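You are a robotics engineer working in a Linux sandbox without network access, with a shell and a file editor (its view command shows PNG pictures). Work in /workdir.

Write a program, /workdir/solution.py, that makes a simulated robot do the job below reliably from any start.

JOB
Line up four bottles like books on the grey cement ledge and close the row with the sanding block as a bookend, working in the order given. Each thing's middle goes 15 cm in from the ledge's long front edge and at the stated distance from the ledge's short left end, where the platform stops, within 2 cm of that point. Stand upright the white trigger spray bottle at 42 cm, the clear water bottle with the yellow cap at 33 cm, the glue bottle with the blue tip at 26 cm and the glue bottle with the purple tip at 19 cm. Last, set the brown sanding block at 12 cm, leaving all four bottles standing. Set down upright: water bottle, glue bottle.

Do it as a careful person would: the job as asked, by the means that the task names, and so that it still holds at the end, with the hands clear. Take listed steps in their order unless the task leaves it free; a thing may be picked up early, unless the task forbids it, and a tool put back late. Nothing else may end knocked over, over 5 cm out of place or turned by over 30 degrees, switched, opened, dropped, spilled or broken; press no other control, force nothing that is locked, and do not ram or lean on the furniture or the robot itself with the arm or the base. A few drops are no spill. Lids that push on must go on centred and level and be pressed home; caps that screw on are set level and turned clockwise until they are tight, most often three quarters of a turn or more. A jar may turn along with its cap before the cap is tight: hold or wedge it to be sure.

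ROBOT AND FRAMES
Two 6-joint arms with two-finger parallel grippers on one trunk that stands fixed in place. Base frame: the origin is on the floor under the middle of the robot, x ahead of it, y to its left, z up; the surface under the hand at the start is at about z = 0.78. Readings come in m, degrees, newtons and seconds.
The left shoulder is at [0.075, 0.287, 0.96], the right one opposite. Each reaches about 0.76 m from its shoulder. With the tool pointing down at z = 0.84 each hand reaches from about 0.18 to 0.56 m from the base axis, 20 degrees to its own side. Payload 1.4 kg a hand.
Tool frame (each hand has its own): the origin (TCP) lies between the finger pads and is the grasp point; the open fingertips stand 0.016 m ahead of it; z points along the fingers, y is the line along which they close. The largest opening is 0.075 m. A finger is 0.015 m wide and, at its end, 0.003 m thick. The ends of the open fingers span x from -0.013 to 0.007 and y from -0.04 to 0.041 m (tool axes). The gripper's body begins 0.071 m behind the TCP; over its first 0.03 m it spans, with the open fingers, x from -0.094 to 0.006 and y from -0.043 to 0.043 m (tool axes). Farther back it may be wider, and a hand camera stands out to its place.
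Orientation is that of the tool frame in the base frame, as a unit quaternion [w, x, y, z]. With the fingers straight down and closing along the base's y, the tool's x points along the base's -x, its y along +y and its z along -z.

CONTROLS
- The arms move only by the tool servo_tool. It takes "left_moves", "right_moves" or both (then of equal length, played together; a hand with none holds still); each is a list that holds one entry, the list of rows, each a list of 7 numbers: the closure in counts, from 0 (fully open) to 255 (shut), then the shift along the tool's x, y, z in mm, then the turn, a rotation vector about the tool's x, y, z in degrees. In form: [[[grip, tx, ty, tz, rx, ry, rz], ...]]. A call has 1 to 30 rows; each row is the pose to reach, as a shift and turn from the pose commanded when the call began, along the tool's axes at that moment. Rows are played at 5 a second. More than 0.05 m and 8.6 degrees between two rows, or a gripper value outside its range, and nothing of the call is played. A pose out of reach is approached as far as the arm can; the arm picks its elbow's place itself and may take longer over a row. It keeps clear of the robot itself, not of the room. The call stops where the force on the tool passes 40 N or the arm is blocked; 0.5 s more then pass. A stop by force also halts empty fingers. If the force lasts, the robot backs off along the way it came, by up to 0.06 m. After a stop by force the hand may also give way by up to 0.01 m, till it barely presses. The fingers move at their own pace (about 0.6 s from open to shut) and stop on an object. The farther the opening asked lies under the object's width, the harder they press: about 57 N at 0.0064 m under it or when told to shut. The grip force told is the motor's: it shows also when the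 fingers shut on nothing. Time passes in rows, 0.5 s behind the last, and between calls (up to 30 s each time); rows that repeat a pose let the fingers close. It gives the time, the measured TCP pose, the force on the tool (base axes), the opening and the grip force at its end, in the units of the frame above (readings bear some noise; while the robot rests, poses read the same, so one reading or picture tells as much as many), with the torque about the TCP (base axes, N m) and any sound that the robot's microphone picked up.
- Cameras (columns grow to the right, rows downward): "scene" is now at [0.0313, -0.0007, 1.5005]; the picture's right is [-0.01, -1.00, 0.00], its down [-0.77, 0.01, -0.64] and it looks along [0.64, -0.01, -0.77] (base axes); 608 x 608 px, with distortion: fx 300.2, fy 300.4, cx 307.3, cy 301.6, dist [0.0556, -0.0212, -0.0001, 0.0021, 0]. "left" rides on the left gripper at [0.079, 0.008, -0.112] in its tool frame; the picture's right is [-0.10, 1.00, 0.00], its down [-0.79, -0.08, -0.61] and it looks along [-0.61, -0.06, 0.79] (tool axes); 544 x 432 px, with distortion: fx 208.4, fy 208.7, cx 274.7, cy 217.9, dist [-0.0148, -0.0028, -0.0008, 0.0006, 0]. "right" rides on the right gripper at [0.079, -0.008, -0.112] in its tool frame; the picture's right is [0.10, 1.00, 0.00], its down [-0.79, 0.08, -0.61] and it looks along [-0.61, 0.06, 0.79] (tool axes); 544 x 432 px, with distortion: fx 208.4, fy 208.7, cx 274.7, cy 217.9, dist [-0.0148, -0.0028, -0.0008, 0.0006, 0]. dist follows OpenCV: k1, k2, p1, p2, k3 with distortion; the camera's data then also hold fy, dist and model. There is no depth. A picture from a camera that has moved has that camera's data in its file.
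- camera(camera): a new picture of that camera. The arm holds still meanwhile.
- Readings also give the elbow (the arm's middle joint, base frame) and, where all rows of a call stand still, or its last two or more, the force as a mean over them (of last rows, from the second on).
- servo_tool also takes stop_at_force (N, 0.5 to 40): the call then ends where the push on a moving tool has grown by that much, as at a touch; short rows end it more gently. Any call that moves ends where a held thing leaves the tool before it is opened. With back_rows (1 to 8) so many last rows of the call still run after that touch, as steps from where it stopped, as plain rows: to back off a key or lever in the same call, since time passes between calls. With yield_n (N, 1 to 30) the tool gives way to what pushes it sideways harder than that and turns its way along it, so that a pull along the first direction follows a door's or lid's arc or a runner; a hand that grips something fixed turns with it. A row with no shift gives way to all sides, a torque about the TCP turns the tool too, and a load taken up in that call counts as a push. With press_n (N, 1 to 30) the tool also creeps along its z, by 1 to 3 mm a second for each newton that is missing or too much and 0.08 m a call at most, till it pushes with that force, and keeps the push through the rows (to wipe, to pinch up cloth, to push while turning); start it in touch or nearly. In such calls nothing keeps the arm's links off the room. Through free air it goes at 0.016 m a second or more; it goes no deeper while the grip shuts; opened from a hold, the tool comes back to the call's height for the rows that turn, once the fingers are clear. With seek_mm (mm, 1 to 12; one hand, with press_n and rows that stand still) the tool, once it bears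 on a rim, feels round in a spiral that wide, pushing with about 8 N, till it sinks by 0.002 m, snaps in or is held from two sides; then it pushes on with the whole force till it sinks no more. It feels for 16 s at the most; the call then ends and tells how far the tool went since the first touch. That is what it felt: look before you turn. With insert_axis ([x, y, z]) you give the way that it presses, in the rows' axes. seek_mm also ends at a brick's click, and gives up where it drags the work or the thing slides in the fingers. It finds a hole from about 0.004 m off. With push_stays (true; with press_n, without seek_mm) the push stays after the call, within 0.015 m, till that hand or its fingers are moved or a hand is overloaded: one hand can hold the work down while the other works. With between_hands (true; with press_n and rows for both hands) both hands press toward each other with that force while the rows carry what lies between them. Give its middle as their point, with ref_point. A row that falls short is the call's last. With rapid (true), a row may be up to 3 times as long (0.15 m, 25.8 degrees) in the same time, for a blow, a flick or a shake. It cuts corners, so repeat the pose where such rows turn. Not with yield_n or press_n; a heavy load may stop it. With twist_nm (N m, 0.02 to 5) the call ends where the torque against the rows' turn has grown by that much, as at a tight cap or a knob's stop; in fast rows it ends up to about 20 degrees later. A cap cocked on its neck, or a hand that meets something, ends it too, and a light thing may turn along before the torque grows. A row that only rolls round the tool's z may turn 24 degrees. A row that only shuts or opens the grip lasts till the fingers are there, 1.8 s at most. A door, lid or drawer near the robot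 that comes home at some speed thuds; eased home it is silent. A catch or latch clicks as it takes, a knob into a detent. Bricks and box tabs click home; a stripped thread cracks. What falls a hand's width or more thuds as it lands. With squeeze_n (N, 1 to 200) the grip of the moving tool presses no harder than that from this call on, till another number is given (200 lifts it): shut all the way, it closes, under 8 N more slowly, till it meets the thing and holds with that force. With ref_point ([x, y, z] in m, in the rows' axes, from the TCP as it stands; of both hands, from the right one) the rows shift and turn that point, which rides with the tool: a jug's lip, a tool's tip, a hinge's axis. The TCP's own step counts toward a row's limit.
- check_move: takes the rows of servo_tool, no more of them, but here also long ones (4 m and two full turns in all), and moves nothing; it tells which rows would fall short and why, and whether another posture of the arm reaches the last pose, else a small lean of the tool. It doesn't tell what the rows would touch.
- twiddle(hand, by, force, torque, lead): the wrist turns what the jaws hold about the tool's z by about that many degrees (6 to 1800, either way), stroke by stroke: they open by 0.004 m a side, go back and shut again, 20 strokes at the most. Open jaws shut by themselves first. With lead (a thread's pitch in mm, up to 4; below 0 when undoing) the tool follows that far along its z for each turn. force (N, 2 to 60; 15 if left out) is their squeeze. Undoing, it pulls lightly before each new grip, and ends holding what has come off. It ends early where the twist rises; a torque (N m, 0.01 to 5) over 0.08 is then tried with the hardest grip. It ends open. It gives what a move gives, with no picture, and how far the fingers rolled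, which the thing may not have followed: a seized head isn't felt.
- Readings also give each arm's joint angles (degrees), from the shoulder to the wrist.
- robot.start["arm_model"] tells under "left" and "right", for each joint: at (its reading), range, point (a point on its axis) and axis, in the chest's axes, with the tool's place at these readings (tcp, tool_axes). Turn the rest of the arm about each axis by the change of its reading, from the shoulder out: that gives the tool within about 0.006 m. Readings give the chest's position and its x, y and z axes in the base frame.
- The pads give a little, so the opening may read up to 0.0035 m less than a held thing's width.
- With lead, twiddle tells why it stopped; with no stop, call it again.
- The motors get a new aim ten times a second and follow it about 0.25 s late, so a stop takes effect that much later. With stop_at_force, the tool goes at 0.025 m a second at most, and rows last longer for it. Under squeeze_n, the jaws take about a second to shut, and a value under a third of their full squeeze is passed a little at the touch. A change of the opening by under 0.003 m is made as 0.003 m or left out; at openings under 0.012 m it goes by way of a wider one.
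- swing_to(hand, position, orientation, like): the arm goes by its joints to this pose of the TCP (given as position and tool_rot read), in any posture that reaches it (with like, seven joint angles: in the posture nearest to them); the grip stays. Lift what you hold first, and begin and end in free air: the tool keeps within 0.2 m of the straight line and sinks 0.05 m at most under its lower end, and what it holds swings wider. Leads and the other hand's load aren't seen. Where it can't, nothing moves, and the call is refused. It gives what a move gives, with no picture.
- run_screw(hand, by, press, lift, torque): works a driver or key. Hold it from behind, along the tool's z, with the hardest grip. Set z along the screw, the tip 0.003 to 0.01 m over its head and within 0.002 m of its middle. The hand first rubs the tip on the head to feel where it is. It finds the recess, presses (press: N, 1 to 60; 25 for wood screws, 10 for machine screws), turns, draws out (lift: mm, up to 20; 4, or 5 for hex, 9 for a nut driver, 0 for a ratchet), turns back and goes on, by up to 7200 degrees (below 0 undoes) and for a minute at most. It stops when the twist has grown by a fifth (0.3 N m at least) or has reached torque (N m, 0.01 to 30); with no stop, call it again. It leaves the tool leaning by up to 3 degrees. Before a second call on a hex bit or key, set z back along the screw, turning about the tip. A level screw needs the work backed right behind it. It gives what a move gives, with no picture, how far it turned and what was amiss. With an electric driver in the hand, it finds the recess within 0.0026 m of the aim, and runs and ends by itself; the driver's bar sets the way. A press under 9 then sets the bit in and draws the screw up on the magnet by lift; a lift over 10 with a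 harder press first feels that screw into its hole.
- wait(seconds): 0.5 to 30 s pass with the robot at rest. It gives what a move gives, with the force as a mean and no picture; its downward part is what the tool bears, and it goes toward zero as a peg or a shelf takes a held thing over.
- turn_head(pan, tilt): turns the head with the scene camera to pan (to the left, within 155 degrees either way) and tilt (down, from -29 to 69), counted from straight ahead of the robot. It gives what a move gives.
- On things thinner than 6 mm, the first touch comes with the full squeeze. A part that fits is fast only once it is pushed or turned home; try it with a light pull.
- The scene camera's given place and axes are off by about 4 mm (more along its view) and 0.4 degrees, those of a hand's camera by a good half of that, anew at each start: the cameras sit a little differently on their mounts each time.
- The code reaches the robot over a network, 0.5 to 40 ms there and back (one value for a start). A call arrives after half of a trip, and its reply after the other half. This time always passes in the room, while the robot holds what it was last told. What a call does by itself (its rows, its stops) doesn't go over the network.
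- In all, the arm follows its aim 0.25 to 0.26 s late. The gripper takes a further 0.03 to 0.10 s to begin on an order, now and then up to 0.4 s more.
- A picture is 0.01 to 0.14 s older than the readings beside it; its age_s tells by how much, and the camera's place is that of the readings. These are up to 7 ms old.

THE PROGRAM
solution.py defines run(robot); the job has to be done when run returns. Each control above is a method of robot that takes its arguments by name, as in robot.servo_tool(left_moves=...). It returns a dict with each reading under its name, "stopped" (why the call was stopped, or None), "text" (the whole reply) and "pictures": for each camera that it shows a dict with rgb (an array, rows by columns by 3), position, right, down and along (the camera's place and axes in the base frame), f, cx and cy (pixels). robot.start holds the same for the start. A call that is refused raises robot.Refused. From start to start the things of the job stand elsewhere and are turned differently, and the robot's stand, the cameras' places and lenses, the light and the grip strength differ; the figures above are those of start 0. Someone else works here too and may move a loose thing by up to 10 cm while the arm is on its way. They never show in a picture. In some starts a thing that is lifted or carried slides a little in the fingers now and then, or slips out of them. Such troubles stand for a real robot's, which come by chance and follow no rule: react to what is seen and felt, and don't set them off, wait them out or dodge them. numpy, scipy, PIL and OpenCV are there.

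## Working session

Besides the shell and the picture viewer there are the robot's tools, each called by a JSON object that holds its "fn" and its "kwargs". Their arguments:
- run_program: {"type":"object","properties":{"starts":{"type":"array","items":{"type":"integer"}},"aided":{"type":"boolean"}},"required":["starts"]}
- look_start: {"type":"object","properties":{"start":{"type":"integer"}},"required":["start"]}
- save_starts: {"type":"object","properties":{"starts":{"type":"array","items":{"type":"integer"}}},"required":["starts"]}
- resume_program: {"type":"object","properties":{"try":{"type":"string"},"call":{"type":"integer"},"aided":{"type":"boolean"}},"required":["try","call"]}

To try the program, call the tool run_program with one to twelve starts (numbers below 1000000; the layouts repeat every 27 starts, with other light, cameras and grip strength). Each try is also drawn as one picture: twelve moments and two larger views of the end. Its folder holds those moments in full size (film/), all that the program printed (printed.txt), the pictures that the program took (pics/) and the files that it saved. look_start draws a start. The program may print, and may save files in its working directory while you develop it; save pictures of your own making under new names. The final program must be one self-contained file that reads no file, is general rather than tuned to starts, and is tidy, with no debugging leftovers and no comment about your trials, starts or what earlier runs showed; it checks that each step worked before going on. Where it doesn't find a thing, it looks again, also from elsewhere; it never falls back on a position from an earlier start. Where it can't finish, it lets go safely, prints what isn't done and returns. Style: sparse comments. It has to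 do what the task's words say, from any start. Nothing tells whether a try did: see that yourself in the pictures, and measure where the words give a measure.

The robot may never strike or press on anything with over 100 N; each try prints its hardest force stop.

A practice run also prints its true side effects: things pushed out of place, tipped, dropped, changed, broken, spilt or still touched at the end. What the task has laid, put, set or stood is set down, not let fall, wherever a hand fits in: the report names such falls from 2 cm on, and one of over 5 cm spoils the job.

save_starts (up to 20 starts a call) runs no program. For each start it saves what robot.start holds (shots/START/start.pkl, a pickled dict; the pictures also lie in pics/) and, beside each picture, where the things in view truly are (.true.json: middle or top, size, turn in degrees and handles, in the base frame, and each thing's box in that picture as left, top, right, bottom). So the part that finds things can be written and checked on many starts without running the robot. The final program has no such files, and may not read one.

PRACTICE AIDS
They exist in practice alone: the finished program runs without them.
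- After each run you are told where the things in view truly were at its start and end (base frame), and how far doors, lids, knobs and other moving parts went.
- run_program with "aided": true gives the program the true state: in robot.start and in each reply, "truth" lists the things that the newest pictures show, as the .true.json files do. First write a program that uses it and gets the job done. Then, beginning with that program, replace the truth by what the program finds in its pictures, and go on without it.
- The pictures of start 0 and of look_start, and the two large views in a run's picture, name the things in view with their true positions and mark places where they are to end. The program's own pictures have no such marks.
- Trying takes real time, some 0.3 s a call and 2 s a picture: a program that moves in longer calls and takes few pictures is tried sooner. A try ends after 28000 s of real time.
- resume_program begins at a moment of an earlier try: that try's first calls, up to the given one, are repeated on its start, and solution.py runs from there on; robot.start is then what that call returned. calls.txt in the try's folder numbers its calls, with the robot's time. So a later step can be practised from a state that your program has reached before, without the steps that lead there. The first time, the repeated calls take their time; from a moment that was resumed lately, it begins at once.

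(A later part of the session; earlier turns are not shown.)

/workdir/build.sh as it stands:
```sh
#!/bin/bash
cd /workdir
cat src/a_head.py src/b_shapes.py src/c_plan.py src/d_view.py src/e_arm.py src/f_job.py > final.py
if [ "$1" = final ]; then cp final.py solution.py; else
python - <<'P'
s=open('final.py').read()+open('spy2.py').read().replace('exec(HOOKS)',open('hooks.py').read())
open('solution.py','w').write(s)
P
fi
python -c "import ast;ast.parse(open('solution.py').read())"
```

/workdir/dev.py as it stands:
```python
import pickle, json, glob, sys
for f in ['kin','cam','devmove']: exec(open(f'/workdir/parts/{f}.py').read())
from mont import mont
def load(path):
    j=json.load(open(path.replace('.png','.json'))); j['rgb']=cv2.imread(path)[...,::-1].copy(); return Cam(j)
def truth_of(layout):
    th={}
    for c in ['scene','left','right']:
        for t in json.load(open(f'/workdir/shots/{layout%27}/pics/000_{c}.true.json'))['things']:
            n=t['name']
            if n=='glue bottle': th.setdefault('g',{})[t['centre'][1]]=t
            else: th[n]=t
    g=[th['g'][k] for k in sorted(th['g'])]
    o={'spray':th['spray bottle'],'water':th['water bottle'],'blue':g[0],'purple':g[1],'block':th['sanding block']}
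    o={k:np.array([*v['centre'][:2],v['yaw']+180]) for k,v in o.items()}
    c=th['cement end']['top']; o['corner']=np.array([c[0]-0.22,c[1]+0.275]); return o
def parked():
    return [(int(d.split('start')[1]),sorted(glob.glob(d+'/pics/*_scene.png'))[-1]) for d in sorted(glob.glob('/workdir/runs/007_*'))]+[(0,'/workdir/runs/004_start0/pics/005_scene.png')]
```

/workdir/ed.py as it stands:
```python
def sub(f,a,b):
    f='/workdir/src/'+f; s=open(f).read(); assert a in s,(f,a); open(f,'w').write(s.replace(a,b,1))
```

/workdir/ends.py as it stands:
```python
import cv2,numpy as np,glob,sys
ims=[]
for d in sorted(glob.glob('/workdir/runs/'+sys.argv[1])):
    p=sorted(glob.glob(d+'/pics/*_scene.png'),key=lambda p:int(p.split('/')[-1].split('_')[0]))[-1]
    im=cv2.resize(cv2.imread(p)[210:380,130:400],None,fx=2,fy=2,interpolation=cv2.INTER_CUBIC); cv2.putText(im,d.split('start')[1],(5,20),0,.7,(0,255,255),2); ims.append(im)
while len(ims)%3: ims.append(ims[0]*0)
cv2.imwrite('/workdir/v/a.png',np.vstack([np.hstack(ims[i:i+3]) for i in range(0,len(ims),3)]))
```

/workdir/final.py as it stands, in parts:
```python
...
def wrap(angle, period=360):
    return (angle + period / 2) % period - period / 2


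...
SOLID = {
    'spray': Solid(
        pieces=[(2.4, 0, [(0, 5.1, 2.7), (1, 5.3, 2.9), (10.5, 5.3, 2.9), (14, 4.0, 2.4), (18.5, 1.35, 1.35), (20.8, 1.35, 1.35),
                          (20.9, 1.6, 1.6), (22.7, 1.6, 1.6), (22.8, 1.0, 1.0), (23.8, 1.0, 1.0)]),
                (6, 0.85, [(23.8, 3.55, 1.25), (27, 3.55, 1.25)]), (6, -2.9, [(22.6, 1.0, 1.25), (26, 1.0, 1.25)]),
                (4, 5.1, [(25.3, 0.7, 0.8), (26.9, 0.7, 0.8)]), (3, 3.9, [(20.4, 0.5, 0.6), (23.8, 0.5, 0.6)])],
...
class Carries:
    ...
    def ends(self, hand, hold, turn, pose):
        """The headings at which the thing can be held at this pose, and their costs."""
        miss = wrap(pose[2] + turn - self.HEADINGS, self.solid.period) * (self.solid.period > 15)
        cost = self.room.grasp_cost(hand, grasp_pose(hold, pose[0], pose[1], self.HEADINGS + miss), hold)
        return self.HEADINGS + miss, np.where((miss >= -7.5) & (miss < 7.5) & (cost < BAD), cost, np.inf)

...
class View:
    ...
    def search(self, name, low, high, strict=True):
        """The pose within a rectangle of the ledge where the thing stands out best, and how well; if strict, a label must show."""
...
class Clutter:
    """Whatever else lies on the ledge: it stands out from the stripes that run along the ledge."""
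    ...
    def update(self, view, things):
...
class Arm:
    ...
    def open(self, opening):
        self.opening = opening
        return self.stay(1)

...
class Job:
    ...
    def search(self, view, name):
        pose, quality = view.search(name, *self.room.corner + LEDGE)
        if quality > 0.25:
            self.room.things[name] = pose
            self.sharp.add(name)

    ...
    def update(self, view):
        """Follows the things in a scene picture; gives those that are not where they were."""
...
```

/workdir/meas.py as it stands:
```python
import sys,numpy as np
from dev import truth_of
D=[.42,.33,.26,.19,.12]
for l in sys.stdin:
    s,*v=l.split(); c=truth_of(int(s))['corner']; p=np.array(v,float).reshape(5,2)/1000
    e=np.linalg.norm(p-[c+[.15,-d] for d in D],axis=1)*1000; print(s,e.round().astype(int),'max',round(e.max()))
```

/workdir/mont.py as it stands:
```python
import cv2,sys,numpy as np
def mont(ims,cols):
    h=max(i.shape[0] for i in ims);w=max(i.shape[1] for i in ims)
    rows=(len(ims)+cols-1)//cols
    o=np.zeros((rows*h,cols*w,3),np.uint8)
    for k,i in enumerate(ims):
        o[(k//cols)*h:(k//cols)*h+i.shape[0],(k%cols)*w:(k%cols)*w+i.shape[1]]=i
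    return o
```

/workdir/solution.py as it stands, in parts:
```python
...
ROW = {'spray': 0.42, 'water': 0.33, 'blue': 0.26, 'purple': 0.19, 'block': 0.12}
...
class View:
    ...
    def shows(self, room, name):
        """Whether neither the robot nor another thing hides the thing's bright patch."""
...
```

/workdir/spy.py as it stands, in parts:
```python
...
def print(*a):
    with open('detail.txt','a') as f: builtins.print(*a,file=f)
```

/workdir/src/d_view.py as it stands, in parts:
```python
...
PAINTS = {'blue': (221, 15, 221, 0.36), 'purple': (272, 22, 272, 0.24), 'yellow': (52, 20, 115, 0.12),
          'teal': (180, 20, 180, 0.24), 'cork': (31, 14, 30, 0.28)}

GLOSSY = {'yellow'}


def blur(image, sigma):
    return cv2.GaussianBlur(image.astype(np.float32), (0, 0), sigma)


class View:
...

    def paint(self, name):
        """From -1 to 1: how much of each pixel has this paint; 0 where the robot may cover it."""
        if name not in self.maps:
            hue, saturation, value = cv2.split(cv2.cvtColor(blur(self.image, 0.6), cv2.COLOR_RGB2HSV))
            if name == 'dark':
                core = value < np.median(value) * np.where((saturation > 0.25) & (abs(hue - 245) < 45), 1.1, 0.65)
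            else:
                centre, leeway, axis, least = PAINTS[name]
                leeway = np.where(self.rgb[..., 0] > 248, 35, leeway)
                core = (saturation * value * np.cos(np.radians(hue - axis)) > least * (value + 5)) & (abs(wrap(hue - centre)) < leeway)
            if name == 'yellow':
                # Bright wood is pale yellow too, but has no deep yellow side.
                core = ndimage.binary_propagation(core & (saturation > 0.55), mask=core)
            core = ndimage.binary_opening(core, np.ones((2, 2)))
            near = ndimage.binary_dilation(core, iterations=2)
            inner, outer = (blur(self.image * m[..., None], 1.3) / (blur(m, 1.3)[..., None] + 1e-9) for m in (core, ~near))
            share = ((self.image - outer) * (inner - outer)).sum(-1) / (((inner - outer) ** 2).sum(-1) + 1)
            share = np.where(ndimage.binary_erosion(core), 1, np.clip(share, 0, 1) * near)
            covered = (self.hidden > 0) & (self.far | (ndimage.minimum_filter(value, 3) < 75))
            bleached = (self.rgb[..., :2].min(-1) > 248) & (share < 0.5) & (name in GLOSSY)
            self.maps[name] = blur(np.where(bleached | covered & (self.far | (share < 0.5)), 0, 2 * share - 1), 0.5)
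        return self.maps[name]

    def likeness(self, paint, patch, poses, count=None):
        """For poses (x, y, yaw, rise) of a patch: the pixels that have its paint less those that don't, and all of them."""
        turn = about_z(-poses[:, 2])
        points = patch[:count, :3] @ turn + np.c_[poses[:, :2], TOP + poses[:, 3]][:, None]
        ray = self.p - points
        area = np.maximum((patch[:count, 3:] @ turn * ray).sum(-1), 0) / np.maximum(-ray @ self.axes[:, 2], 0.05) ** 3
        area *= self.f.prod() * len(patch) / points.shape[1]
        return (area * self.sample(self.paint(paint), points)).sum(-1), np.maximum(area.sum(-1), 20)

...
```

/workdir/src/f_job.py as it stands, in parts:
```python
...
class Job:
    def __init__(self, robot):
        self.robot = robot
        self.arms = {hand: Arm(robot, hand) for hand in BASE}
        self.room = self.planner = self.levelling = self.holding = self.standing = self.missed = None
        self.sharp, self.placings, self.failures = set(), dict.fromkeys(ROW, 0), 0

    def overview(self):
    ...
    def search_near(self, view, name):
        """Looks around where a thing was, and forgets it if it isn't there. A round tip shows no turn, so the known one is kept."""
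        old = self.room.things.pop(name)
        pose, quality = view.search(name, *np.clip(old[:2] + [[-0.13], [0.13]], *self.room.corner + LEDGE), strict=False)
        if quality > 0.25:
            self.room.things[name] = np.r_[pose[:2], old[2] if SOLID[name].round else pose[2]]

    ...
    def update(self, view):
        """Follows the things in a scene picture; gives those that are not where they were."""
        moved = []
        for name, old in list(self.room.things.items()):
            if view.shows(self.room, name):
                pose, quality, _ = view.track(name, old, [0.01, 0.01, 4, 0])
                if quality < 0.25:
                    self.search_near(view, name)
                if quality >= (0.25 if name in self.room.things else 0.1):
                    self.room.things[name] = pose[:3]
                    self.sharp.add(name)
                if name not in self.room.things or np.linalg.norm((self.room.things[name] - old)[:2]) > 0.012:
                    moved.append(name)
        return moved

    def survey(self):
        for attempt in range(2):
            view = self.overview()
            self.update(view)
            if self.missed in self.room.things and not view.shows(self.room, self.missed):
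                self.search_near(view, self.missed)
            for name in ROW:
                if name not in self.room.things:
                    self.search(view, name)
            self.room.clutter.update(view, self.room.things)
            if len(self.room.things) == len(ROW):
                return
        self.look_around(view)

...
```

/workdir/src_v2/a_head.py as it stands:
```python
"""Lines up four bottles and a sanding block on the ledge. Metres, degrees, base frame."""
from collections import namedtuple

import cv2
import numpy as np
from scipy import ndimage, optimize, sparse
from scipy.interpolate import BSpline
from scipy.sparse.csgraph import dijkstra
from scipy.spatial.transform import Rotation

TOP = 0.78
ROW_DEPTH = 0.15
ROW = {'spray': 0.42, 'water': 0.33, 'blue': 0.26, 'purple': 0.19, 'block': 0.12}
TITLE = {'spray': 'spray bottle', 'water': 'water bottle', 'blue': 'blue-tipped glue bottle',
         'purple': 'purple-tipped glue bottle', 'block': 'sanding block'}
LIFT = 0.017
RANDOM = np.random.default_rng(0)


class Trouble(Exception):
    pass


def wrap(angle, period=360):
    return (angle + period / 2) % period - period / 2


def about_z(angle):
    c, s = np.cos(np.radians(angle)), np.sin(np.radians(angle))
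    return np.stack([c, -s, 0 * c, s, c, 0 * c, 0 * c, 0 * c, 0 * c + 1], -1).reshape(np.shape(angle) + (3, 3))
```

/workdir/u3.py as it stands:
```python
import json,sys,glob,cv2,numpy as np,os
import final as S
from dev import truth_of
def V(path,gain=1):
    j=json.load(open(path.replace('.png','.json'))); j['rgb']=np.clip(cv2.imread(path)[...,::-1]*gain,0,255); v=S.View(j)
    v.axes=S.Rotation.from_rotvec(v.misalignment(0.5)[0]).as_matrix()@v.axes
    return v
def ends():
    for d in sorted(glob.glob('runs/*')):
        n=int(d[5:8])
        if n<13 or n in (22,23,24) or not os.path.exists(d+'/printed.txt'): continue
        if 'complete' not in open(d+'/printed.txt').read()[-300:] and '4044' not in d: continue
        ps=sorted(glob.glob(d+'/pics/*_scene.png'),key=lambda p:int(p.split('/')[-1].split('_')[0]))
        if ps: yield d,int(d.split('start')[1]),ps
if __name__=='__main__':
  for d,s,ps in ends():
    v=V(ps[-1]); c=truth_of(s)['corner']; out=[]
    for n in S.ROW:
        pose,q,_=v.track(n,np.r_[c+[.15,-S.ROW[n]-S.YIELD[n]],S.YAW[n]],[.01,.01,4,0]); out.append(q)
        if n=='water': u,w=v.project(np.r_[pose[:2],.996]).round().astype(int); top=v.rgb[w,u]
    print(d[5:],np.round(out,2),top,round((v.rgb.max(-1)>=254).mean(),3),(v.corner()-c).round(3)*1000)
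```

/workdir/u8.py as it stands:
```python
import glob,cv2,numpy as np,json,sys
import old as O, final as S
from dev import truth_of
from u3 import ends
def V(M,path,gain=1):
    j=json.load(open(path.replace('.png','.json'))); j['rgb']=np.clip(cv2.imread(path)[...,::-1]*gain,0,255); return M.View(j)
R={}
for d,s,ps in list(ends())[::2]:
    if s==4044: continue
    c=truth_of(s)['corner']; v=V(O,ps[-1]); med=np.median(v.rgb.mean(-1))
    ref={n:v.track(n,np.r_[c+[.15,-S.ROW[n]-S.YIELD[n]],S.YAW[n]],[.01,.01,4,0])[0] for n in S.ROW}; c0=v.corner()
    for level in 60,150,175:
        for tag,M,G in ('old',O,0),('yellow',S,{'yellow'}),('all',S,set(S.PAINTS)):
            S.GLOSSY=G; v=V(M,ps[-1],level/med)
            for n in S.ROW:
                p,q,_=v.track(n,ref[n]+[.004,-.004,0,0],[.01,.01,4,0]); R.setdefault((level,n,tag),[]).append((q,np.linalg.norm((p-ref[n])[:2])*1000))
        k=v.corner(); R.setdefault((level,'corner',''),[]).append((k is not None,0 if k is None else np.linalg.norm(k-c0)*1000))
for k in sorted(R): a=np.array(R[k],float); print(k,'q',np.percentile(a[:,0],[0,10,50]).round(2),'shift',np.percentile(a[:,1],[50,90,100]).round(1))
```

View /workdir/v/a.png

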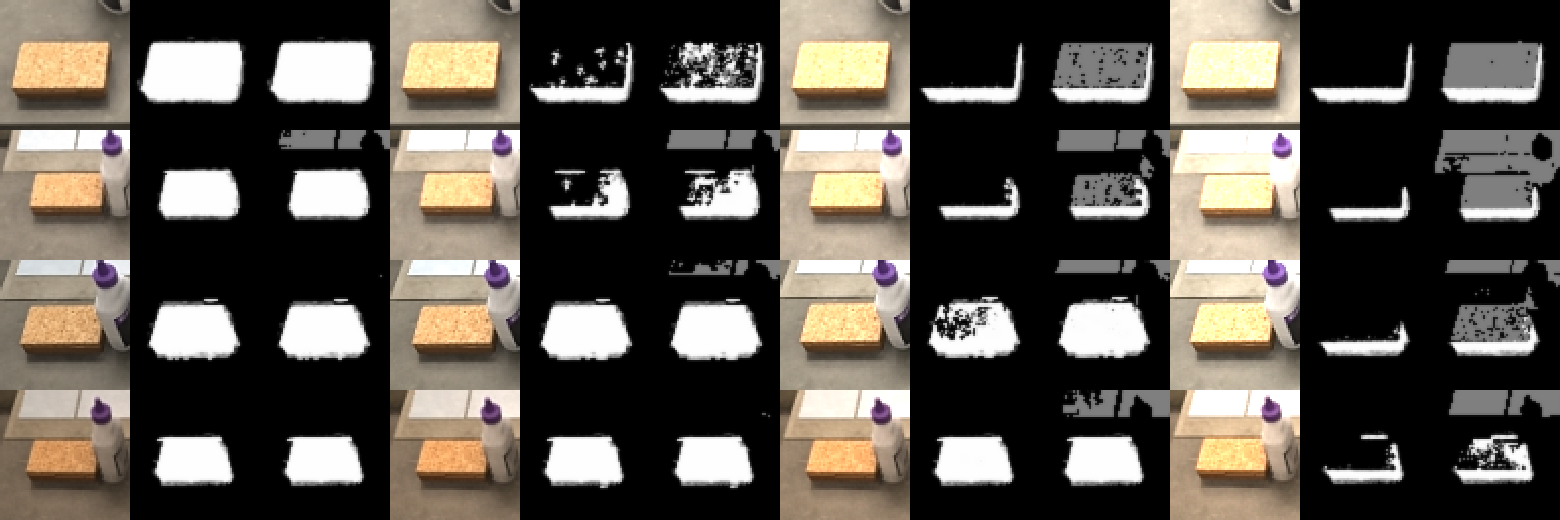

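```bash
cd /workdir && python - <<'E'
from ed import sub
sub('d_view.py','''                leeway = np.where(self.rgb[..., 0] > 248, 35, leeway)
''','')
sub('d_view.py','''
GLOSSY = {'yellow'}
''','')
s=open('src/d_view.py').read()
a=s.index('    def paint(self, name):'); b=s.index('    def likeness(')
s=s[:a]+'''    def painted(self, name):
        """The pixels that clearly have this paint."""
        red, green, blue = cv2.split(blur(self.image, 0.6))
        if name == 'cork':
            # Bright light clips its red first.
            red = np.where(self.rgb[..., 0] > 248, np.maximum(red, 2 * green - blue), red)
        hue, saturation, value = cv2.split(cv2.cvtColor(cv2.merge([red, green, blue]), cv2.COLOR_RGB2HSV))
        if name == 'dark':
            return value < np.median(value) * np.where((saturation > 0.25) & (abs(hue - 245) < 45), 1.1, 0.65)
        centre, leeway, axis, least = PAINTS[name]
        found = (saturation * value * np.cos(np.radians(hue - axis)) > least * (value + 5)) & (abs(wrap(hue - centre)) < leeway)
        if name == 'yellow':
            # Bright wood is pale yellow too, but has no deep yellow side.
            return ndimage.binary_propagation(found & (saturation > 0.55), mask=found)
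        return found

    def paint(self, name):
        """From -1 to 1: how much of each pixel has this paint; 0 where the robot or glare may hide it."""
        if name not in self.maps:
            core = ndimage.binary_opening(self.painted(name), np.ones((2, 2)))
            near = ndimage.binary_dilation(core, iterations=2)
            inner, outer = (blur(self.image * m[..., None], 1.3) / (blur(m, 1.3)[..., None] + 1e-9) for m in (core, ~near))
            share = ((self.image - outer) * (inner - outer)).sum(-1) / (((inner - outer) ** 2).sum(-1) + 1)
            share = np.where(ndimage.binary_erosion(core), 1, np.clip(share, 0, 1) * near)
            dim = ndimage.minimum_filter(blur(self.image, 0.6).max(-1), 3) < 75
            covered = (self.hidden > 0) & (self.far | dim & (share < 0.5))
            bleached = (name == 'yellow') & (self.rgb[..., :2].min(-1) > 248) & (share < 0.5)
            self.maps[name] = blur(np.where(covered | bleached, 0, 2 * share - 1), 0.5)
        return self.maps[name]

'''+s[b:]
open('src/d_view.py','w').write(s)
E
cat src/a_head.py src/b_shapes.py src/c_plan.py src/d_view.py src/e_arm.py src/f_job.py > final.py; diff old.py final.py
sed -i "s/for tag,M,G in .*:/for tag,M,G in ('old',O,0),('new',S,0):/; s/for level in 60,150,175/for level in 60,137,150,165/" u8.py; python u8.py | grep -v "blue\|purple"
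```

```text
534a535,550
>     def painted(self, name):
>         """The pixels that clearly have this paint."""
>         red, green, blue = cv2.split(blur(self.image, 0.6))
>         if name == 'cork':
>             # Bright light clips its red first.
>             red = np.where(self.rgb[..., 0] > 248, np.maximum(red, 2 * green - blue), red)
>         hue, saturation, value = cv2.split(cv2.cvtColor(cv2.merge([red, green, blue]), cv2.COLOR_RGB2HSV))
>         if name == 'dark':
>             return value < np.median(value) * np.where((saturation > 0.25) & (abs(hue - 245) < 45), 1.1, 0.65)
>         centre, leeway, axis, least = PAINTS[name]
>         found = (saturation * value * np.cos(np.radians(hue - axis)) > least * (value + 5)) & (abs(wrap(hue - centre)) < leeway)
>         if name == 'yellow':
>             # Bright wood is pale yellow too, but has no deep yellow side.
>             return ndimage.binary_propagation(found & (saturation > 0.55), mask=found)
>         return found
> 
536c552
<         """From -1 to 1: how much of each pixel has this paint; 0 where the robot may cover it."""
---
>         """From -1 to 1: how much of each pixel has this paint; 0 where the robot or glare may hide it."""
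538,544c554
<             hue, saturation, value = cv2.split(cv2.cvtColor(blur(self.image, 0.6), cv2.COLOR_RGB2HSV))
<             if name == 'dark':
<                 core = value < np.median(value) * np.where((saturation > 0.25) & (abs(hue - 245) < 45), 1.1, 0.65)
<             else:
<                 centre, leeway, axis, least = PAINTS[name]
<                 core = (saturation * value * np.cos(np.radians(hue - axis)) > least * (value + 5)) & (abs(wrap(hue - centre)) < leeway)
<             core = ndimage.binary_opening(core, np.ones((2, 2)))
---
>             core = ndimage.binary_opening(self.painted(name), np.ones((2, 2)))
549,550c559,562
<             covered = (self.hidden > 0) & (self.far | (ndimage.minimum_filter(value, 3) < 75))
<             self.maps[name] = blur(np.where(covered & (self.far | (share < 0.5)), 0, 2 * share - 1), 0.5)
---
>             dim = ndimage.minimum_filter(blur(self.image, 0.6).max(-1), 3) < 75
>             covered = (self.hidden > 0) & (self.far | dim & (share < 0.5))
>             bleached = (name == 'yellow') & (self.rgb[..., :2].min(-1) > 248) & (share < 0.5)
>             self.maps[name] = blur(np.where(covered | bleached, 0, 2 * share - 1), 0.5)
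992c1004,1006
<                 if quality > 0.25:
---
>                 if quality < 0.25:
>                     self.search_near(view, name)
>                 if quality >= (0.25 if name in self.room.things else 0.1):
995,996d1008
<                 else:
<                     self.search_near(view, name)
(60, 'block', 'new') q [0.78 0.79 0.84] shift [0.8 2.3 3.7]
(60, 'block', 'old') q [0.78 0.79 0.84] shift [0.9 2.3 3.3]
(60, 'corner', '') q [1. 1. 1.] shift [0.  1.  1.4]
(60, 'spray', 'new') q [0.39 0.43 0.57] shift [1.1 4.1 6.2]
(60, 'spray', 'old') q [0.4  0.43 0.57] shift [0.9 3.9 5.4]
(60, 'water', 'new') q [0.73 0.77 0.82] shift [0.4 0.6 0.9]
(60, 'water', 'old') q [0.73 0.77 0.82] shift [0.4 0.7 0.9]
(137, 'block', 'new') q [0.78 0.8  0.85] shift [0.7 2.8 3.1]
(137, 'block', 'old') q [0.09 0.77 0.85] shift [0.9 2.7 7.5]
(137, 'corner', '') q [1. 1. 1.] shift [0.  0.  1.4]
(137, 'spray', 'new') q [0.4  0.43 0.57] shift [0.9 3.7 5. ]
(137, 'spray', 'old') q [0.4  0.43 0.57] shift [1.  4.8 5.9]
(137, 'water', 'new') q [0.33 0.38 0.68] shift [0.5 1.  1.6]
(137, 'water', 'old') q [-0.04  0.05  0.61] shift [2.8 7.5 9.6]
(150, 'block', 'new') q [0.79 0.8  0.85] shift [0.8 2.2 2.6]
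(150, 'block', 'old') q [-0.36 -0.2   0.06] shift [4.  6.2 6.8]
(150, 'corner', '') q [1. 1. 1.] shift [0.  0.  1.4]
(150, 'spray', 'new') q [0.4  0.45 0.58] shift [1.  5.1 6.3]
(150, 'spray', 'old') q [0.4  0.45 0.58] shift [1.  5.1 5.7]
(150, 'water', 'new') q [0.31 0.32 0.36] shift [0.6 1.2 1.4]
(150, 'water', 'old') q [-0.11 -0.04  0.02] shift [ 7.9 10.4 10.8]
(165, 'block', 'new') q [0.76 0.79 0.84] shift [1.  1.7 2.6]
(165, 'block', 'old') q [-0.48 -0.4  -0.34] shift [5.  6.9 9.8]
(165, 'corner', '') q [1. 1. 1.] shift [0.  0.1 1.4]
(165, 'spray', 'new') q [0.08 0.44 0.58] shift [ 1.2  5.1 10.1]
(165, 'spray', 'old') q [0.08 0.43 0.58] shift [ 1.2  5.4 10.1]
(165, 'water', 'new') q [0.27 0.3  0.33] shift [1.  1.9 2.9]
(165, 'water', 'old') q [-0.15 -0.1  -0.06] shift [10.4 11.1 11.3]
```

```bash
cd /workdir && cat > u9.py <<'E'
import glob,cv2,numpy as np,json,sys
import final as S
from dev import truth_of
from u3 import ends,V
R={}
for d,s,ps in list(ends())[int(sys.argv[1])::2]:
    t=truth_of(s); c=t['corner']; p=ps[2]; med=np.median(cv2.imread(p).mean(-1))
    for level in 62,med,152:
        v=V(p,level/med); tag='real' if level==med else str(level)
        for n in S.ROW:
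            pose,q=v.search(n,*c+S.LEDGE); e=np.linalg.norm((pose-t[n])[:2])*1000; dy=abs(S.wrap(pose[2]-t[n][2],S.SOLID[n].period))
            R.setdefault((tag,n),[]).append((q,e,dy))
            if q<.3 or e>15 or dy>25: print(d[5:],tag,n,round(q,2),round(e),round(dy),flush=True)
        cl=S.Clutter(c); cl.update(v,{n:t[n] for n in S.ROW}); R.setdefault((tag,'clutter'),[]).append((cl.taken[:55,100:].mean(),0,0))
for k in sorted(R): a=np.array(R[k],float); print(k,'q',np.percentile(a[:,0],[0,50,100]).round(2),'err',np.percentile(a[:,1],[50,100]).round(),'yaw',a[:,2].max().round())
E
export OMP_NUM_THREADS=1 OPENBLAS_NUM_THREADS=1; (python u9.py 0 > o1 2>&1 &) ; timeout 560 python u9.py 1 > o2 2>&1; sleep 10; cat o1 o2
```

```text
020_start26 62 spray 0.68 149 93
020_start26 62 water 0.76 196 4
020_start26 62 blue 0 631 90
020_start26 62 purple 0.74 147 80
020_start26 62 block 0.94 102 1
020_start26 real spray 0.64 146 90
020_start26 real water 0.77 196 4
020_start26 real blue 0 631 90
020_start26 real purple 0.74 148 80
020_start26 real block 0.94 103 1
020_start26 152 spray 0.6 146 89
020_start26 152 water 0.23 197 4
020_start26 152 blue 0 631 90
020_start26 152 purple 0.7 149 80
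020_start26 152 block 0.93 102 0
('152', 'block') q [0.91 0.95 0.97] err [  5. 102.] yaw 3.0
('152', 'blue') q [0.   0.69 0.76] err [  6. 631.] yaw 90.0
('152', 'clutter') q [0.   0.   0.11] err [0. 0.] yaw 0.0
('152', 'purple') q [0.6  0.69 0.78] err [  6. 149.] yaw 80.0
('152', 'spray') q [0.54 0.68 0.73] err [  5. 146.] yaw 89.0
('152', 'water') q [0.23 0.89 0.95] err [  7. 197.] yaw 5.0
('62', 'block') q [0.9  0.94 0.96] err [  4. 102.] yaw 4.0
('62', 'blue') q [0.   0.7  0.77] err [  5. 631.] yaw 90.0
('62', 'clutter') q [0.  0.  0.1] err [0. 0.] yaw 0.0
('62', 'purple') q [0.6  0.7  0.78] err [  5. 147.] yaw 80.0
('62', 'spray') q [0.54 0.68 0.76] err [  4. 149.] yaw 93.0
('62', 'water') q [0.76 0.85 0.9 ] err [  5. 196.] yaw 5.0
('real', 'block') q [0.91 0.94 0.97] err [  5. 103.] yaw 4.0
('real', 'blue') q [0.   0.7  0.77] err [  5. 631.] yaw 90.0
('real', 'clutter') q [0.   0.   0.11] err [0. 0.] yaw 0.0
('real', 'purple') q [0.61 0.7  0.78] err [  6. 148.] yaw 80.0
('real', 'spray') q [0.56 0.68 0.75] err [  5. 146.] yaw 90.0
('real', 'water') q [0.76 0.86 0.91] err [  5. 196.] yaw 5.0
('152', 'block') q [0.91 0.95 0.98] err [4. 8.] yaw 5.0
('152', 'blue') q [0.57 0.7  0.78] err [4. 9.] yaw 5.0
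('152', 'clutter') q [0. 0. 0.] err [0. 0.] yaw 0.0
('152', 'purple') q [0.56 0.67 0.76] err [5. 9.] yaw 10.0
('152', 'spray') q [0.57 0.67 0.73] err [4. 9.] yaw 3.0
('152', 'water') q [0.73 0.86 0.93] err [ 5. 11.] yaw 5.0
('62', 'block') q [0.9  0.94 0.97] err [3. 8.] yaw 4.0
('62', 'blue') q [0.58 0.7  0.79] err [4. 7.] yaw 5.0
('62', 'clutter') q [0. 0. 0.] err [0. 0.] yaw 0.0
('62', 'purple') q [0.59 0.69 0.77] err [4. 7.] yaw 10.0
('62', 'spray') q [0.57 0.67 0.74] err [4. 9.] yaw 3.0
('62', 'water') q [0.63 0.83 0.89] err [4. 8.] yaw 5.0
('real', 'block') q [0.92 0.95 0.97] err [3. 9.] yaw 5.0
('real', 'blue') q [0.58 0.7  0.79] err [4. 9.] yaw 5.0
('real', 'clutter') q [0. 0. 0.] err [0. 0.] yaw 0.0
('real', 'purple') q [0.59 0.69 0.77] err [4. 9.] yaw 10.0
('real', 'spray') q [0.57 0.67 0.74] err [ 4. 10.] yaw 4.0
('real', 'water') q [0.67 0.84 0.89] err [4. 9.] yaw 5.0
```

```bash
cd /workdir && python - <<'E'
from ed import sub
sub('f_job.py','''        self.sharp, self.placings, self.failures = set(), dict.fromkeys(ROW, 0), 0
''','''        self.sharp, self.last, self.placings, self.failures = set(), {}, dict.fromkeys(ROW, 0), 0
''')
sub('f_job.py','''        """Looks around where a thing was, and forgets it if it isn't there. A round tip shows no turn, so the known one is kept."""
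        old = self.room.things.pop(name)
''','''        """Looks around where a thing was last; it counts as missing if it isn't there. A round tip shows no turn, so that is kept."""
        old = self.room.things.pop(name, self.last[name])
''')
sub('f_job.py','''        moved = []
''','''        moved = []
        self.last.update(self.room.things)
''')
sub('f_job.py','''            if self.missed in self.room.things and not view.shows(self.room, self.missed):
                self.search_near(view, self.missed)
            for name in ROW:
                if name not in self.room.things:
''','''            for name in ROW:
                if name in self.last and (name not in self.room.things or name == self.missed and not view.shows(self.room, name)):
                    self.search_near(view, name)
                if name not in self.room.things:
''')
E
./build.sh final; sed -n '/^class Job/,/def error/p' solution.py; md5sum solution.py
```

```text
class Job:
    def __init__(self, robot):
        self.robot = robot
        self.arms = {hand: Arm(robot, hand) for hand in BASE}
        self.room = self.planner = self.levelling = self.holding = self.standing = self.missed = None
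        self.sharp, self.last, self.placings, self.failures = set(), {}, dict.fromkeys(ROW, 0), 0

    def overview(self):
        view = View(self.robot.camera(camera='scene')['pictures']['scene'])
        for arm in self.arms.values():
            view.hide(*arm.balls())
        if self.levelling is None:
            self.levelling = Rotation.from_rotvec(view.misalignment(0.5)[0]).as_matrix()
        view.axes = self.levelling @ view.axes
        return view

    def begin(self):
        for hand, arm in self.arms.items():
            x, y, z = arm.pose[:3] + [0, 0.06 * np.sign(BASE[hand][1]), 0.01]
            way = [[x, y, z, 0, 10], [x, y, max(z, TOP + 0.22), 0, 18], [x, y, TOP + 0.35, 0, 42], PARK[hand]]
            if not (arm.open(0.02) and arm.follow(way, 0.03)):
                raise Trouble(f'the {hand} hand was stopped')
            arm.open(0.075)
            arm.settle()
            arm.look()
        for pan, tilt in (0, 53), (0, 53), (12, 58), (-12, 48):
            self.robot.turn_head(pan=pan, tilt=tilt)
            self.levelling = None
            corner = self.overview().corner()
            if corner is not None:
                break
        else:
            raise Trouble("the ledge's corner wasn't found")
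        self.room = Room(corner, {}, Clutter(corner))
        self.planner = Planner({n: np.r_[corner + [ROW_DEPTH, -ROW[n] - YIELD[n]], YAW[n]] for n in ROW})

    def search(self, view, name):
        pose, quality = view.search(name, *self.room.corner + LEDGE)
        if quality > 0.25:
            self.room.things[name] = pose
            self.sharp.add(name)

    def search_near(self, view, name):
        """Looks around where a thing was last; it counts as missing if it isn't there. A round tip shows no turn, so that is kept."""
        old = self.room.things.pop(name, self.last[name])
        pose, quality = view.search(name, *np.clip(old[:2] + [[-0.13], [0.13]], *self.room.corner + LEDGE), strict=False)
        if quality > 0.25:
            self.room.things[name] = np.r_[pose[:2], old[2] if SOLID[name].round else pose[2]]

    def look_around(self, scene):
        """Looks with the hands' cameras for what is missing, in places that the scene picture doesn't show."""
        best = {name: 0.2 for name in ROW if name not in self.room.things}
        self.sharp -= set(best)
        for hand, lookout in LOOKOUTS:
            self.travel(self.arms[hand], np.array(lookout, float))
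            view = self.arms[hand].look()
            for name in best:
                pose, quality = view.search(name, *self.room.corner + LEDGE)
                if quality > best[name] and not scene.shows(self.room.having({name: pose}), name):
                    best[name], self.room.things[name] = quality, pose
            self.travel(self.arms[hand], PARK[hand])

    def update(self, view):
        """Follows the things in a scene picture; gives those that are not where they were."""
        moved = []
        self.last.update(self.room.things)
        for name, old in list(self.room.things.items()):
            if view.shows(self.room, name):
                pose, quality, _ = view.track(name, old, [0.01, 0.01, 4, 0])
                if quality < 0.25:
                    self.search_near(view, name)
                if quality >= (0.25 if name in self.room.things else 0.1):
                    self.room.things[name] = pose[:3]
                    self.sharp.add(name)
                if name not in self.room.things or np.linalg.norm((self.room.things[name] - old)[:2]) > 0.012:
                    moved.append(name)
        return moved

    def survey(self):
        for attempt in range(2):
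            view = self.overview()
            self.update(view)
            for name in ROW:
                if name in self.last and (name not in self.room.things or name == self.missed and not view.shows(self.room, name)):
                    self.search_near(view, name)
                if name not in self.room.things:
                    self.search(view, name)
            self.room.clutter.update(view, self.room.things)
            if len(self.room.things) == len(ROW):
                return
        self.look_around(view)

    def error(self, name):
073da1965b67feb1ff77c32f64b66280  solution.py
```

{"fn": "run_program", "kwargs": {"starts": [4044,5046,5004,5005,5048,5052], "aided": false}}

```text
start 4044: the program ran to its end; ended at 417 s after 273 calls; force stops 0; side effects: none; picture: runs/033_start4044/film.png
truly, at the start (base frame, m): spray bottle middle [0.447, -0.147, 0.915], turned -90.0 degrees; cement end top [0.56, 0.08, 0.78], turned -90.0 degrees; water bottle middle [0.619, -0.104, 0.886], turned -88.0 degrees; glue bottle middle [0.63, -0.01, 0.867], turned -90.0 degrees; glue bottle middle [0.63, 0.1, 0.867], turned -90.0 degrees; sanding block middle [0.404, 0.199, 0.795], turned -90.0 degrees; paint brush middle [0.48, -0.35, 0.788], turned 0.0 degrees; spray bottle trigger middle [0.447, -0.111, 1.005], turned to -0.0 degrees (shut 0.0, open 20.0); ink pad middle [0.69, -0.26, 0.788], turned -90.0 degrees; rubber stamp middle [0.66, -0.41, 0.819], turned -75.0 degrees; lid middle [0.619, -0.104, 0.99], turned -88.0 degrees; tile shard middle [0.841, -0.347, 0.775], turned -90.0 degrees
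truly, at the end (base frame, m): spray bottle middle [0.492, -0.058, 0.915], turned -1.0 degrees; cement end top [0.56, 0.08, 0.78], turned -90.0 degrees; water bottle middle [0.486, 0.035, 0.886], turned -165.0 degrees; glue bottle middle [0.488, 0.101, 0.868], turned 175.0 degrees; glue bottle middle [0.49, 0.167, 0.867], turned 177.0 degrees; sanding block middle [0.492, 0.244, 0.795], turned -90.0 degrees; paint brush middle [0.48, -0.35, 0.788], turned 0.0 degrees
truly, parts that move: spray bottle trigger turns from 0 (shut) to 20 (open) degrees: -0 at the start, -0 to -0 on the way, -0 at the end
The blue-tipped glue bottle slipped out of the fingers.
The spray bottle slipped out of the fingers.
The row is complete.

start 5046: the program ran to its end; ended at 412 s after 263 calls; force stops 0; side effects: none; picture: runs/033_start5046/film.png
truly, at the start (base frame, m): spray bottle middle [0.433, -0.261, 0.915], turned -90.0 degrees; cement end top [0.56, 0.08, 0.78], turned -90.0 degrees; water bottle middle [0.636, -0.118, 0.886], turned -85.0 degrees; glue bottle middle [0.63, -0.01, 0.867], turned -90.0 degrees; glue bottle middle [0.63, 0.1, 0.867], turned -90.0 degrees; sanding block middle [0.412, 0.128, 0.795], turned -90.0 degrees; spray bottle trigger middle [0.433, -0.224, 1.005], turned to -0.0 degrees (shut 0.0, open 20.0); paint brush middle [0.48, -0.35, 0.788], turned 0.0 degrees; rubber stamp middle [0.66, -0.41, 0.819], turned -75.0 degrees
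truly, at the end (base frame, m): spray bottle middle [0.485, -0.066, 0.915], turned 1.0 degrees; cement end top [0.56, 0.08, 0.78], turned -90.0 degrees; water bottle middle [0.489, 0.028, 0.886], turned -129.0 degrees; glue bottle middle [0.49, 0.1, 0.867], turned -180.0 degrees; glue bottle middle [0.492, 0.162, 0.868], turned 176.0 degrees; sanding block middle [0.491, 0.241, 0.795], turned -91.0 degrees; paint brush middle [0.48, -0.35, 0.788], turned 0.0 degrees
truly, parts that move: spray bottle trigger turns from 0 (shut) to 20 (open) degrees: -0 at the start, -0 to -0 on the way, -0 at the end
The row is complete.

start 5004: the program ran to its end; ended at 414 s after 272 calls; force stops 0; side effects: none; picture: runs/033_start5004/film.png
truly, at the start (base frame, m): spray bottle middle [0.468, -0.192, 0.915], turned -90.0 degrees; cement end top [0.56, 0.08, 0.78], turned -90.0 degrees; water bottle middle [0.596, -0.103, 0.886], turned -2.0 degrees; glue bottle middle [0.63, -0.01, 0.867], turned -90.0 degrees; glue bottle middle [0.63, 0.1, 0.867], turned -90.0 degrees; sanding block middle [0.393, 0.005, 0.795], turned -90.0 degrees; paint brush middle [0.48, -0.35, 0.788], turned 0.0 degrees; spray bottle trigger middle [0.468, -0.155, 1.005], turned to -0.0 degrees (shut 0.0, open 20.0); lid middle [0.596, -0.103, 0.99], turned -2.0 degrees; rubber stamp middle [0.66, -0.41, 0.819], turned -75.0 degrees
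truly, at the end (base frame, m): spray bottle middle [0.488, -0.067, 0.915], turned 0.0 degrees; cement end top [0.56, 0.08, 0.78], turned -90.0 degrees; water bottle middle [0.494, 0.02, 0.886], turned -92.0 degrees; glue bottle middle [0.49, 0.096, 0.867], turned -174.0 degrees; glue bottle middle [0.49, 0.159, 0.868], turned 175.0 degrees; sanding block middle [0.496, 0.24, 0.795], turned -91.0 degrees; paint brush middle [0.48, -0.35, 0.788], turned 0.0 degrees
truly, parts that move: spray bottle trigger turns from 0 (shut) to 20 (open) degrees: -0 at the start, -0 to -0 on the way, -0 at the end
The row is complete.

start 5005: the program ran to its end; ended at 361 s after 242 calls; force stops 0; side effects: none; picture: runs/033_start5005/film.png
truly, at the start (base frame, m): spray bottle middle [0.522, -0.139, 0.915], turned -90.0 degrees; cement end top [0.56, 0.08, 0.78], turned -90.0 degrees; water bottle middle [0.62, -0.12, 0.886], turned -90.0 degrees; glue bottle middle [0.63, -0.01, 0.867], turned -90.0 degrees; glue bottle middle [0.63, 0.1, 0.867], turned -90.0 degrees; sanding block middle [0.395, 0.195, 0.795], turned -90.0 degrees; paint brush middle [0.48, -0.35, 0.788], turned 0.0 degrees; spray bottle trigger middle [0.522, -0.102, 1.005], turned to -0.0 degrees (shut 0.0, open 20.0); rubber stamp middle [0.66, -0.41, 0.819], turned -75.0 degrees
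truly, at the end (base frame, m): spray bottle middle [0.487, -0.065, 0.915], turned 0.0 degrees; cement end top [0.56, 0.08, 0.78], turned -90.0 degrees; water bottle middle [0.493, 0.026, 0.886], turned -148.0 degrees; glue bottle middle [0.486, 0.098, 0.867], turned -179.0 degrees; glue bottle middle [0.489, 0.165, 0.868], turned 175.0 degrees; sanding block middle [0.493, 0.242, 0.795], turned -91.0 degrees; paint brush middle [0.48, -0.35, 0.788], turned 0.0 degrees
truly, parts that move: spray bottle trigger turns from 0 (shut) to 20 (open) degrees: -0 at the start, -0 to -0 on the way, -0 at the end
The row is complete.

start 5048: the program ran to its end; ended at 362 s after 237 calls; force stops 0; side effects: none; picture: runs/033_start5048/film.png
truly, at the start (base frame, m): spray bottle middle [0.451, -0.159, 0.915], turned -90.0 degrees; cement end top [0.56, 0.13, 0.78], turned -90.0 degrees; water bottle middle [0.6, -0.09, 0.886], turned -94.0 degrees; glue bottle middle [0.63, 0.04, 0.867], turned -90.0 degrees; glue bottle middle [0.63, 0.15, 0.867], turned -90.0 degrees; sanding block middle [0.384, 0.214, 0.795], turned -90.0 degrees; spray bottle trigger middle [0.451, -0.122, 1.005], turned to -0.0 degrees (shut 0.0, open 20.0); paint brush middle [0.48, -0.3, 0.788], turned 0.0 degrees; lid middle [0.6, -0.09, 0.99], turned -94.0 degrees; rubber stamp middle [0.66, -0.36, 0.819], turned -75.0 degrees
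truly, at the end (base frame, m): spray bottle middle [0.486, -0.017, 0.915], turned -1.0 degrees; cement end top [0.56, 0.13, 0.78], turned -90.0 degrees; water bottle middle [0.49, 0.077, 0.886], turned -125.0 degrees; glue bottle middle [0.491, 0.148, 0.867], turned 175.0 degrees; glue bottle middle [0.489, 0.209, 0.868], turned -11.0 degrees; sanding block middle [0.492, 0.29, 0.795], turned -93.0 degrees; paint brush middle [0.48, -0.3, 0.788], turned 0.0 degrees
truly, parts that move: spray bottle trigger turns from 0 (shut) to 20 (open) degrees: -0 at the start, -0 to -0 on the way, -0 at the end
The row is complete.

start 5052: the program ran to its end; ended at 433 s after 270 calls; force stops 0; side effects: none; picture: runs/033_start5052/film.png
truly, at the start (base frame, m): spray bottle middle [0.433, -0.306, 0.915], turned -90.0 degrees; cement end top [0.56, 0.03, 0.78], turned -90.0 degrees; water bottle middle [0.691, -0.183, 0.886], turned 91.0 degrees; glue bottle middle [0.63, -0.06, 0.867], turned -90.0 degrees; glue bottle middle [0.63, 0.05, 0.867], turned -90.0 degrees; sanding block middle [0.395, 0.09, 0.795], turned -90.0 degrees; spray bottle trigger middle [0.433, -0.27, 1.005], turned to -0.0 degrees (shut 0.0, open 20.0); paint brush middle [0.48, -0.4, 0.788], turned 0.0 degrees
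truly, at the end (base frame, m): spray bottle middle [0.484, -0.119, 0.915], turned 0.0 degrees; cement end top [0.56, 0.03, 0.78], turned -90.0 degrees; water bottle middle [0.492, -0.024, 0.886], turned 61.0 degrees; glue bottle middle [0.494, 0.046, 0.868], turned 5.0 degrees; glue bottle middle [0.488, 0.108, 0.868], turned 176.0 degrees; sanding block middle [0.493, 0.19, 0.795], turned -90.0 degrees; paint brush middle [0.48, -0.4, 0.788], turned 0.0 degrees; spray bottle trigger middle [0.448, -0.119, 1.005], turned to -0.0 degrees (shut 0.0, open 20.0)
truly, parts that move: spray bottle trigger turns from 0 (shut) to 20 (open) degrees: -0 at the start, -0 to -0 on the way, -0 at the end
The row is complete.
```

```bash
cd /workdir && python meas.py <<'E'
4044 492 -58 486 35 488 101 490 167 492 244
5046 485 -66 489 28 490 100 492 162 491 241
5004 488 -67 494 20 490 96 490 159 496 240
5005 487 -65 493 26 486 98 489 165 493 242
5048 486 -17 490 77 491 148 489 209 492 290
5052 484 -119 492 -24 494 46 488 108 493 190
E
python ends.py '033_*'; md5sum solution.py
```

```text
4044 [ 7 11  6  2  9] max 11
5046 [5 3 5 4 6] max 6
5004 [3 6 1 6 8] max 8
5005 [3 3 5 1 8] max 8
5048 [4 2 3 6 5] max 6
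5052 [7 2 4 7 6] max 7
073da1965b67feb1ff77c32f64b66280  solution.py
```

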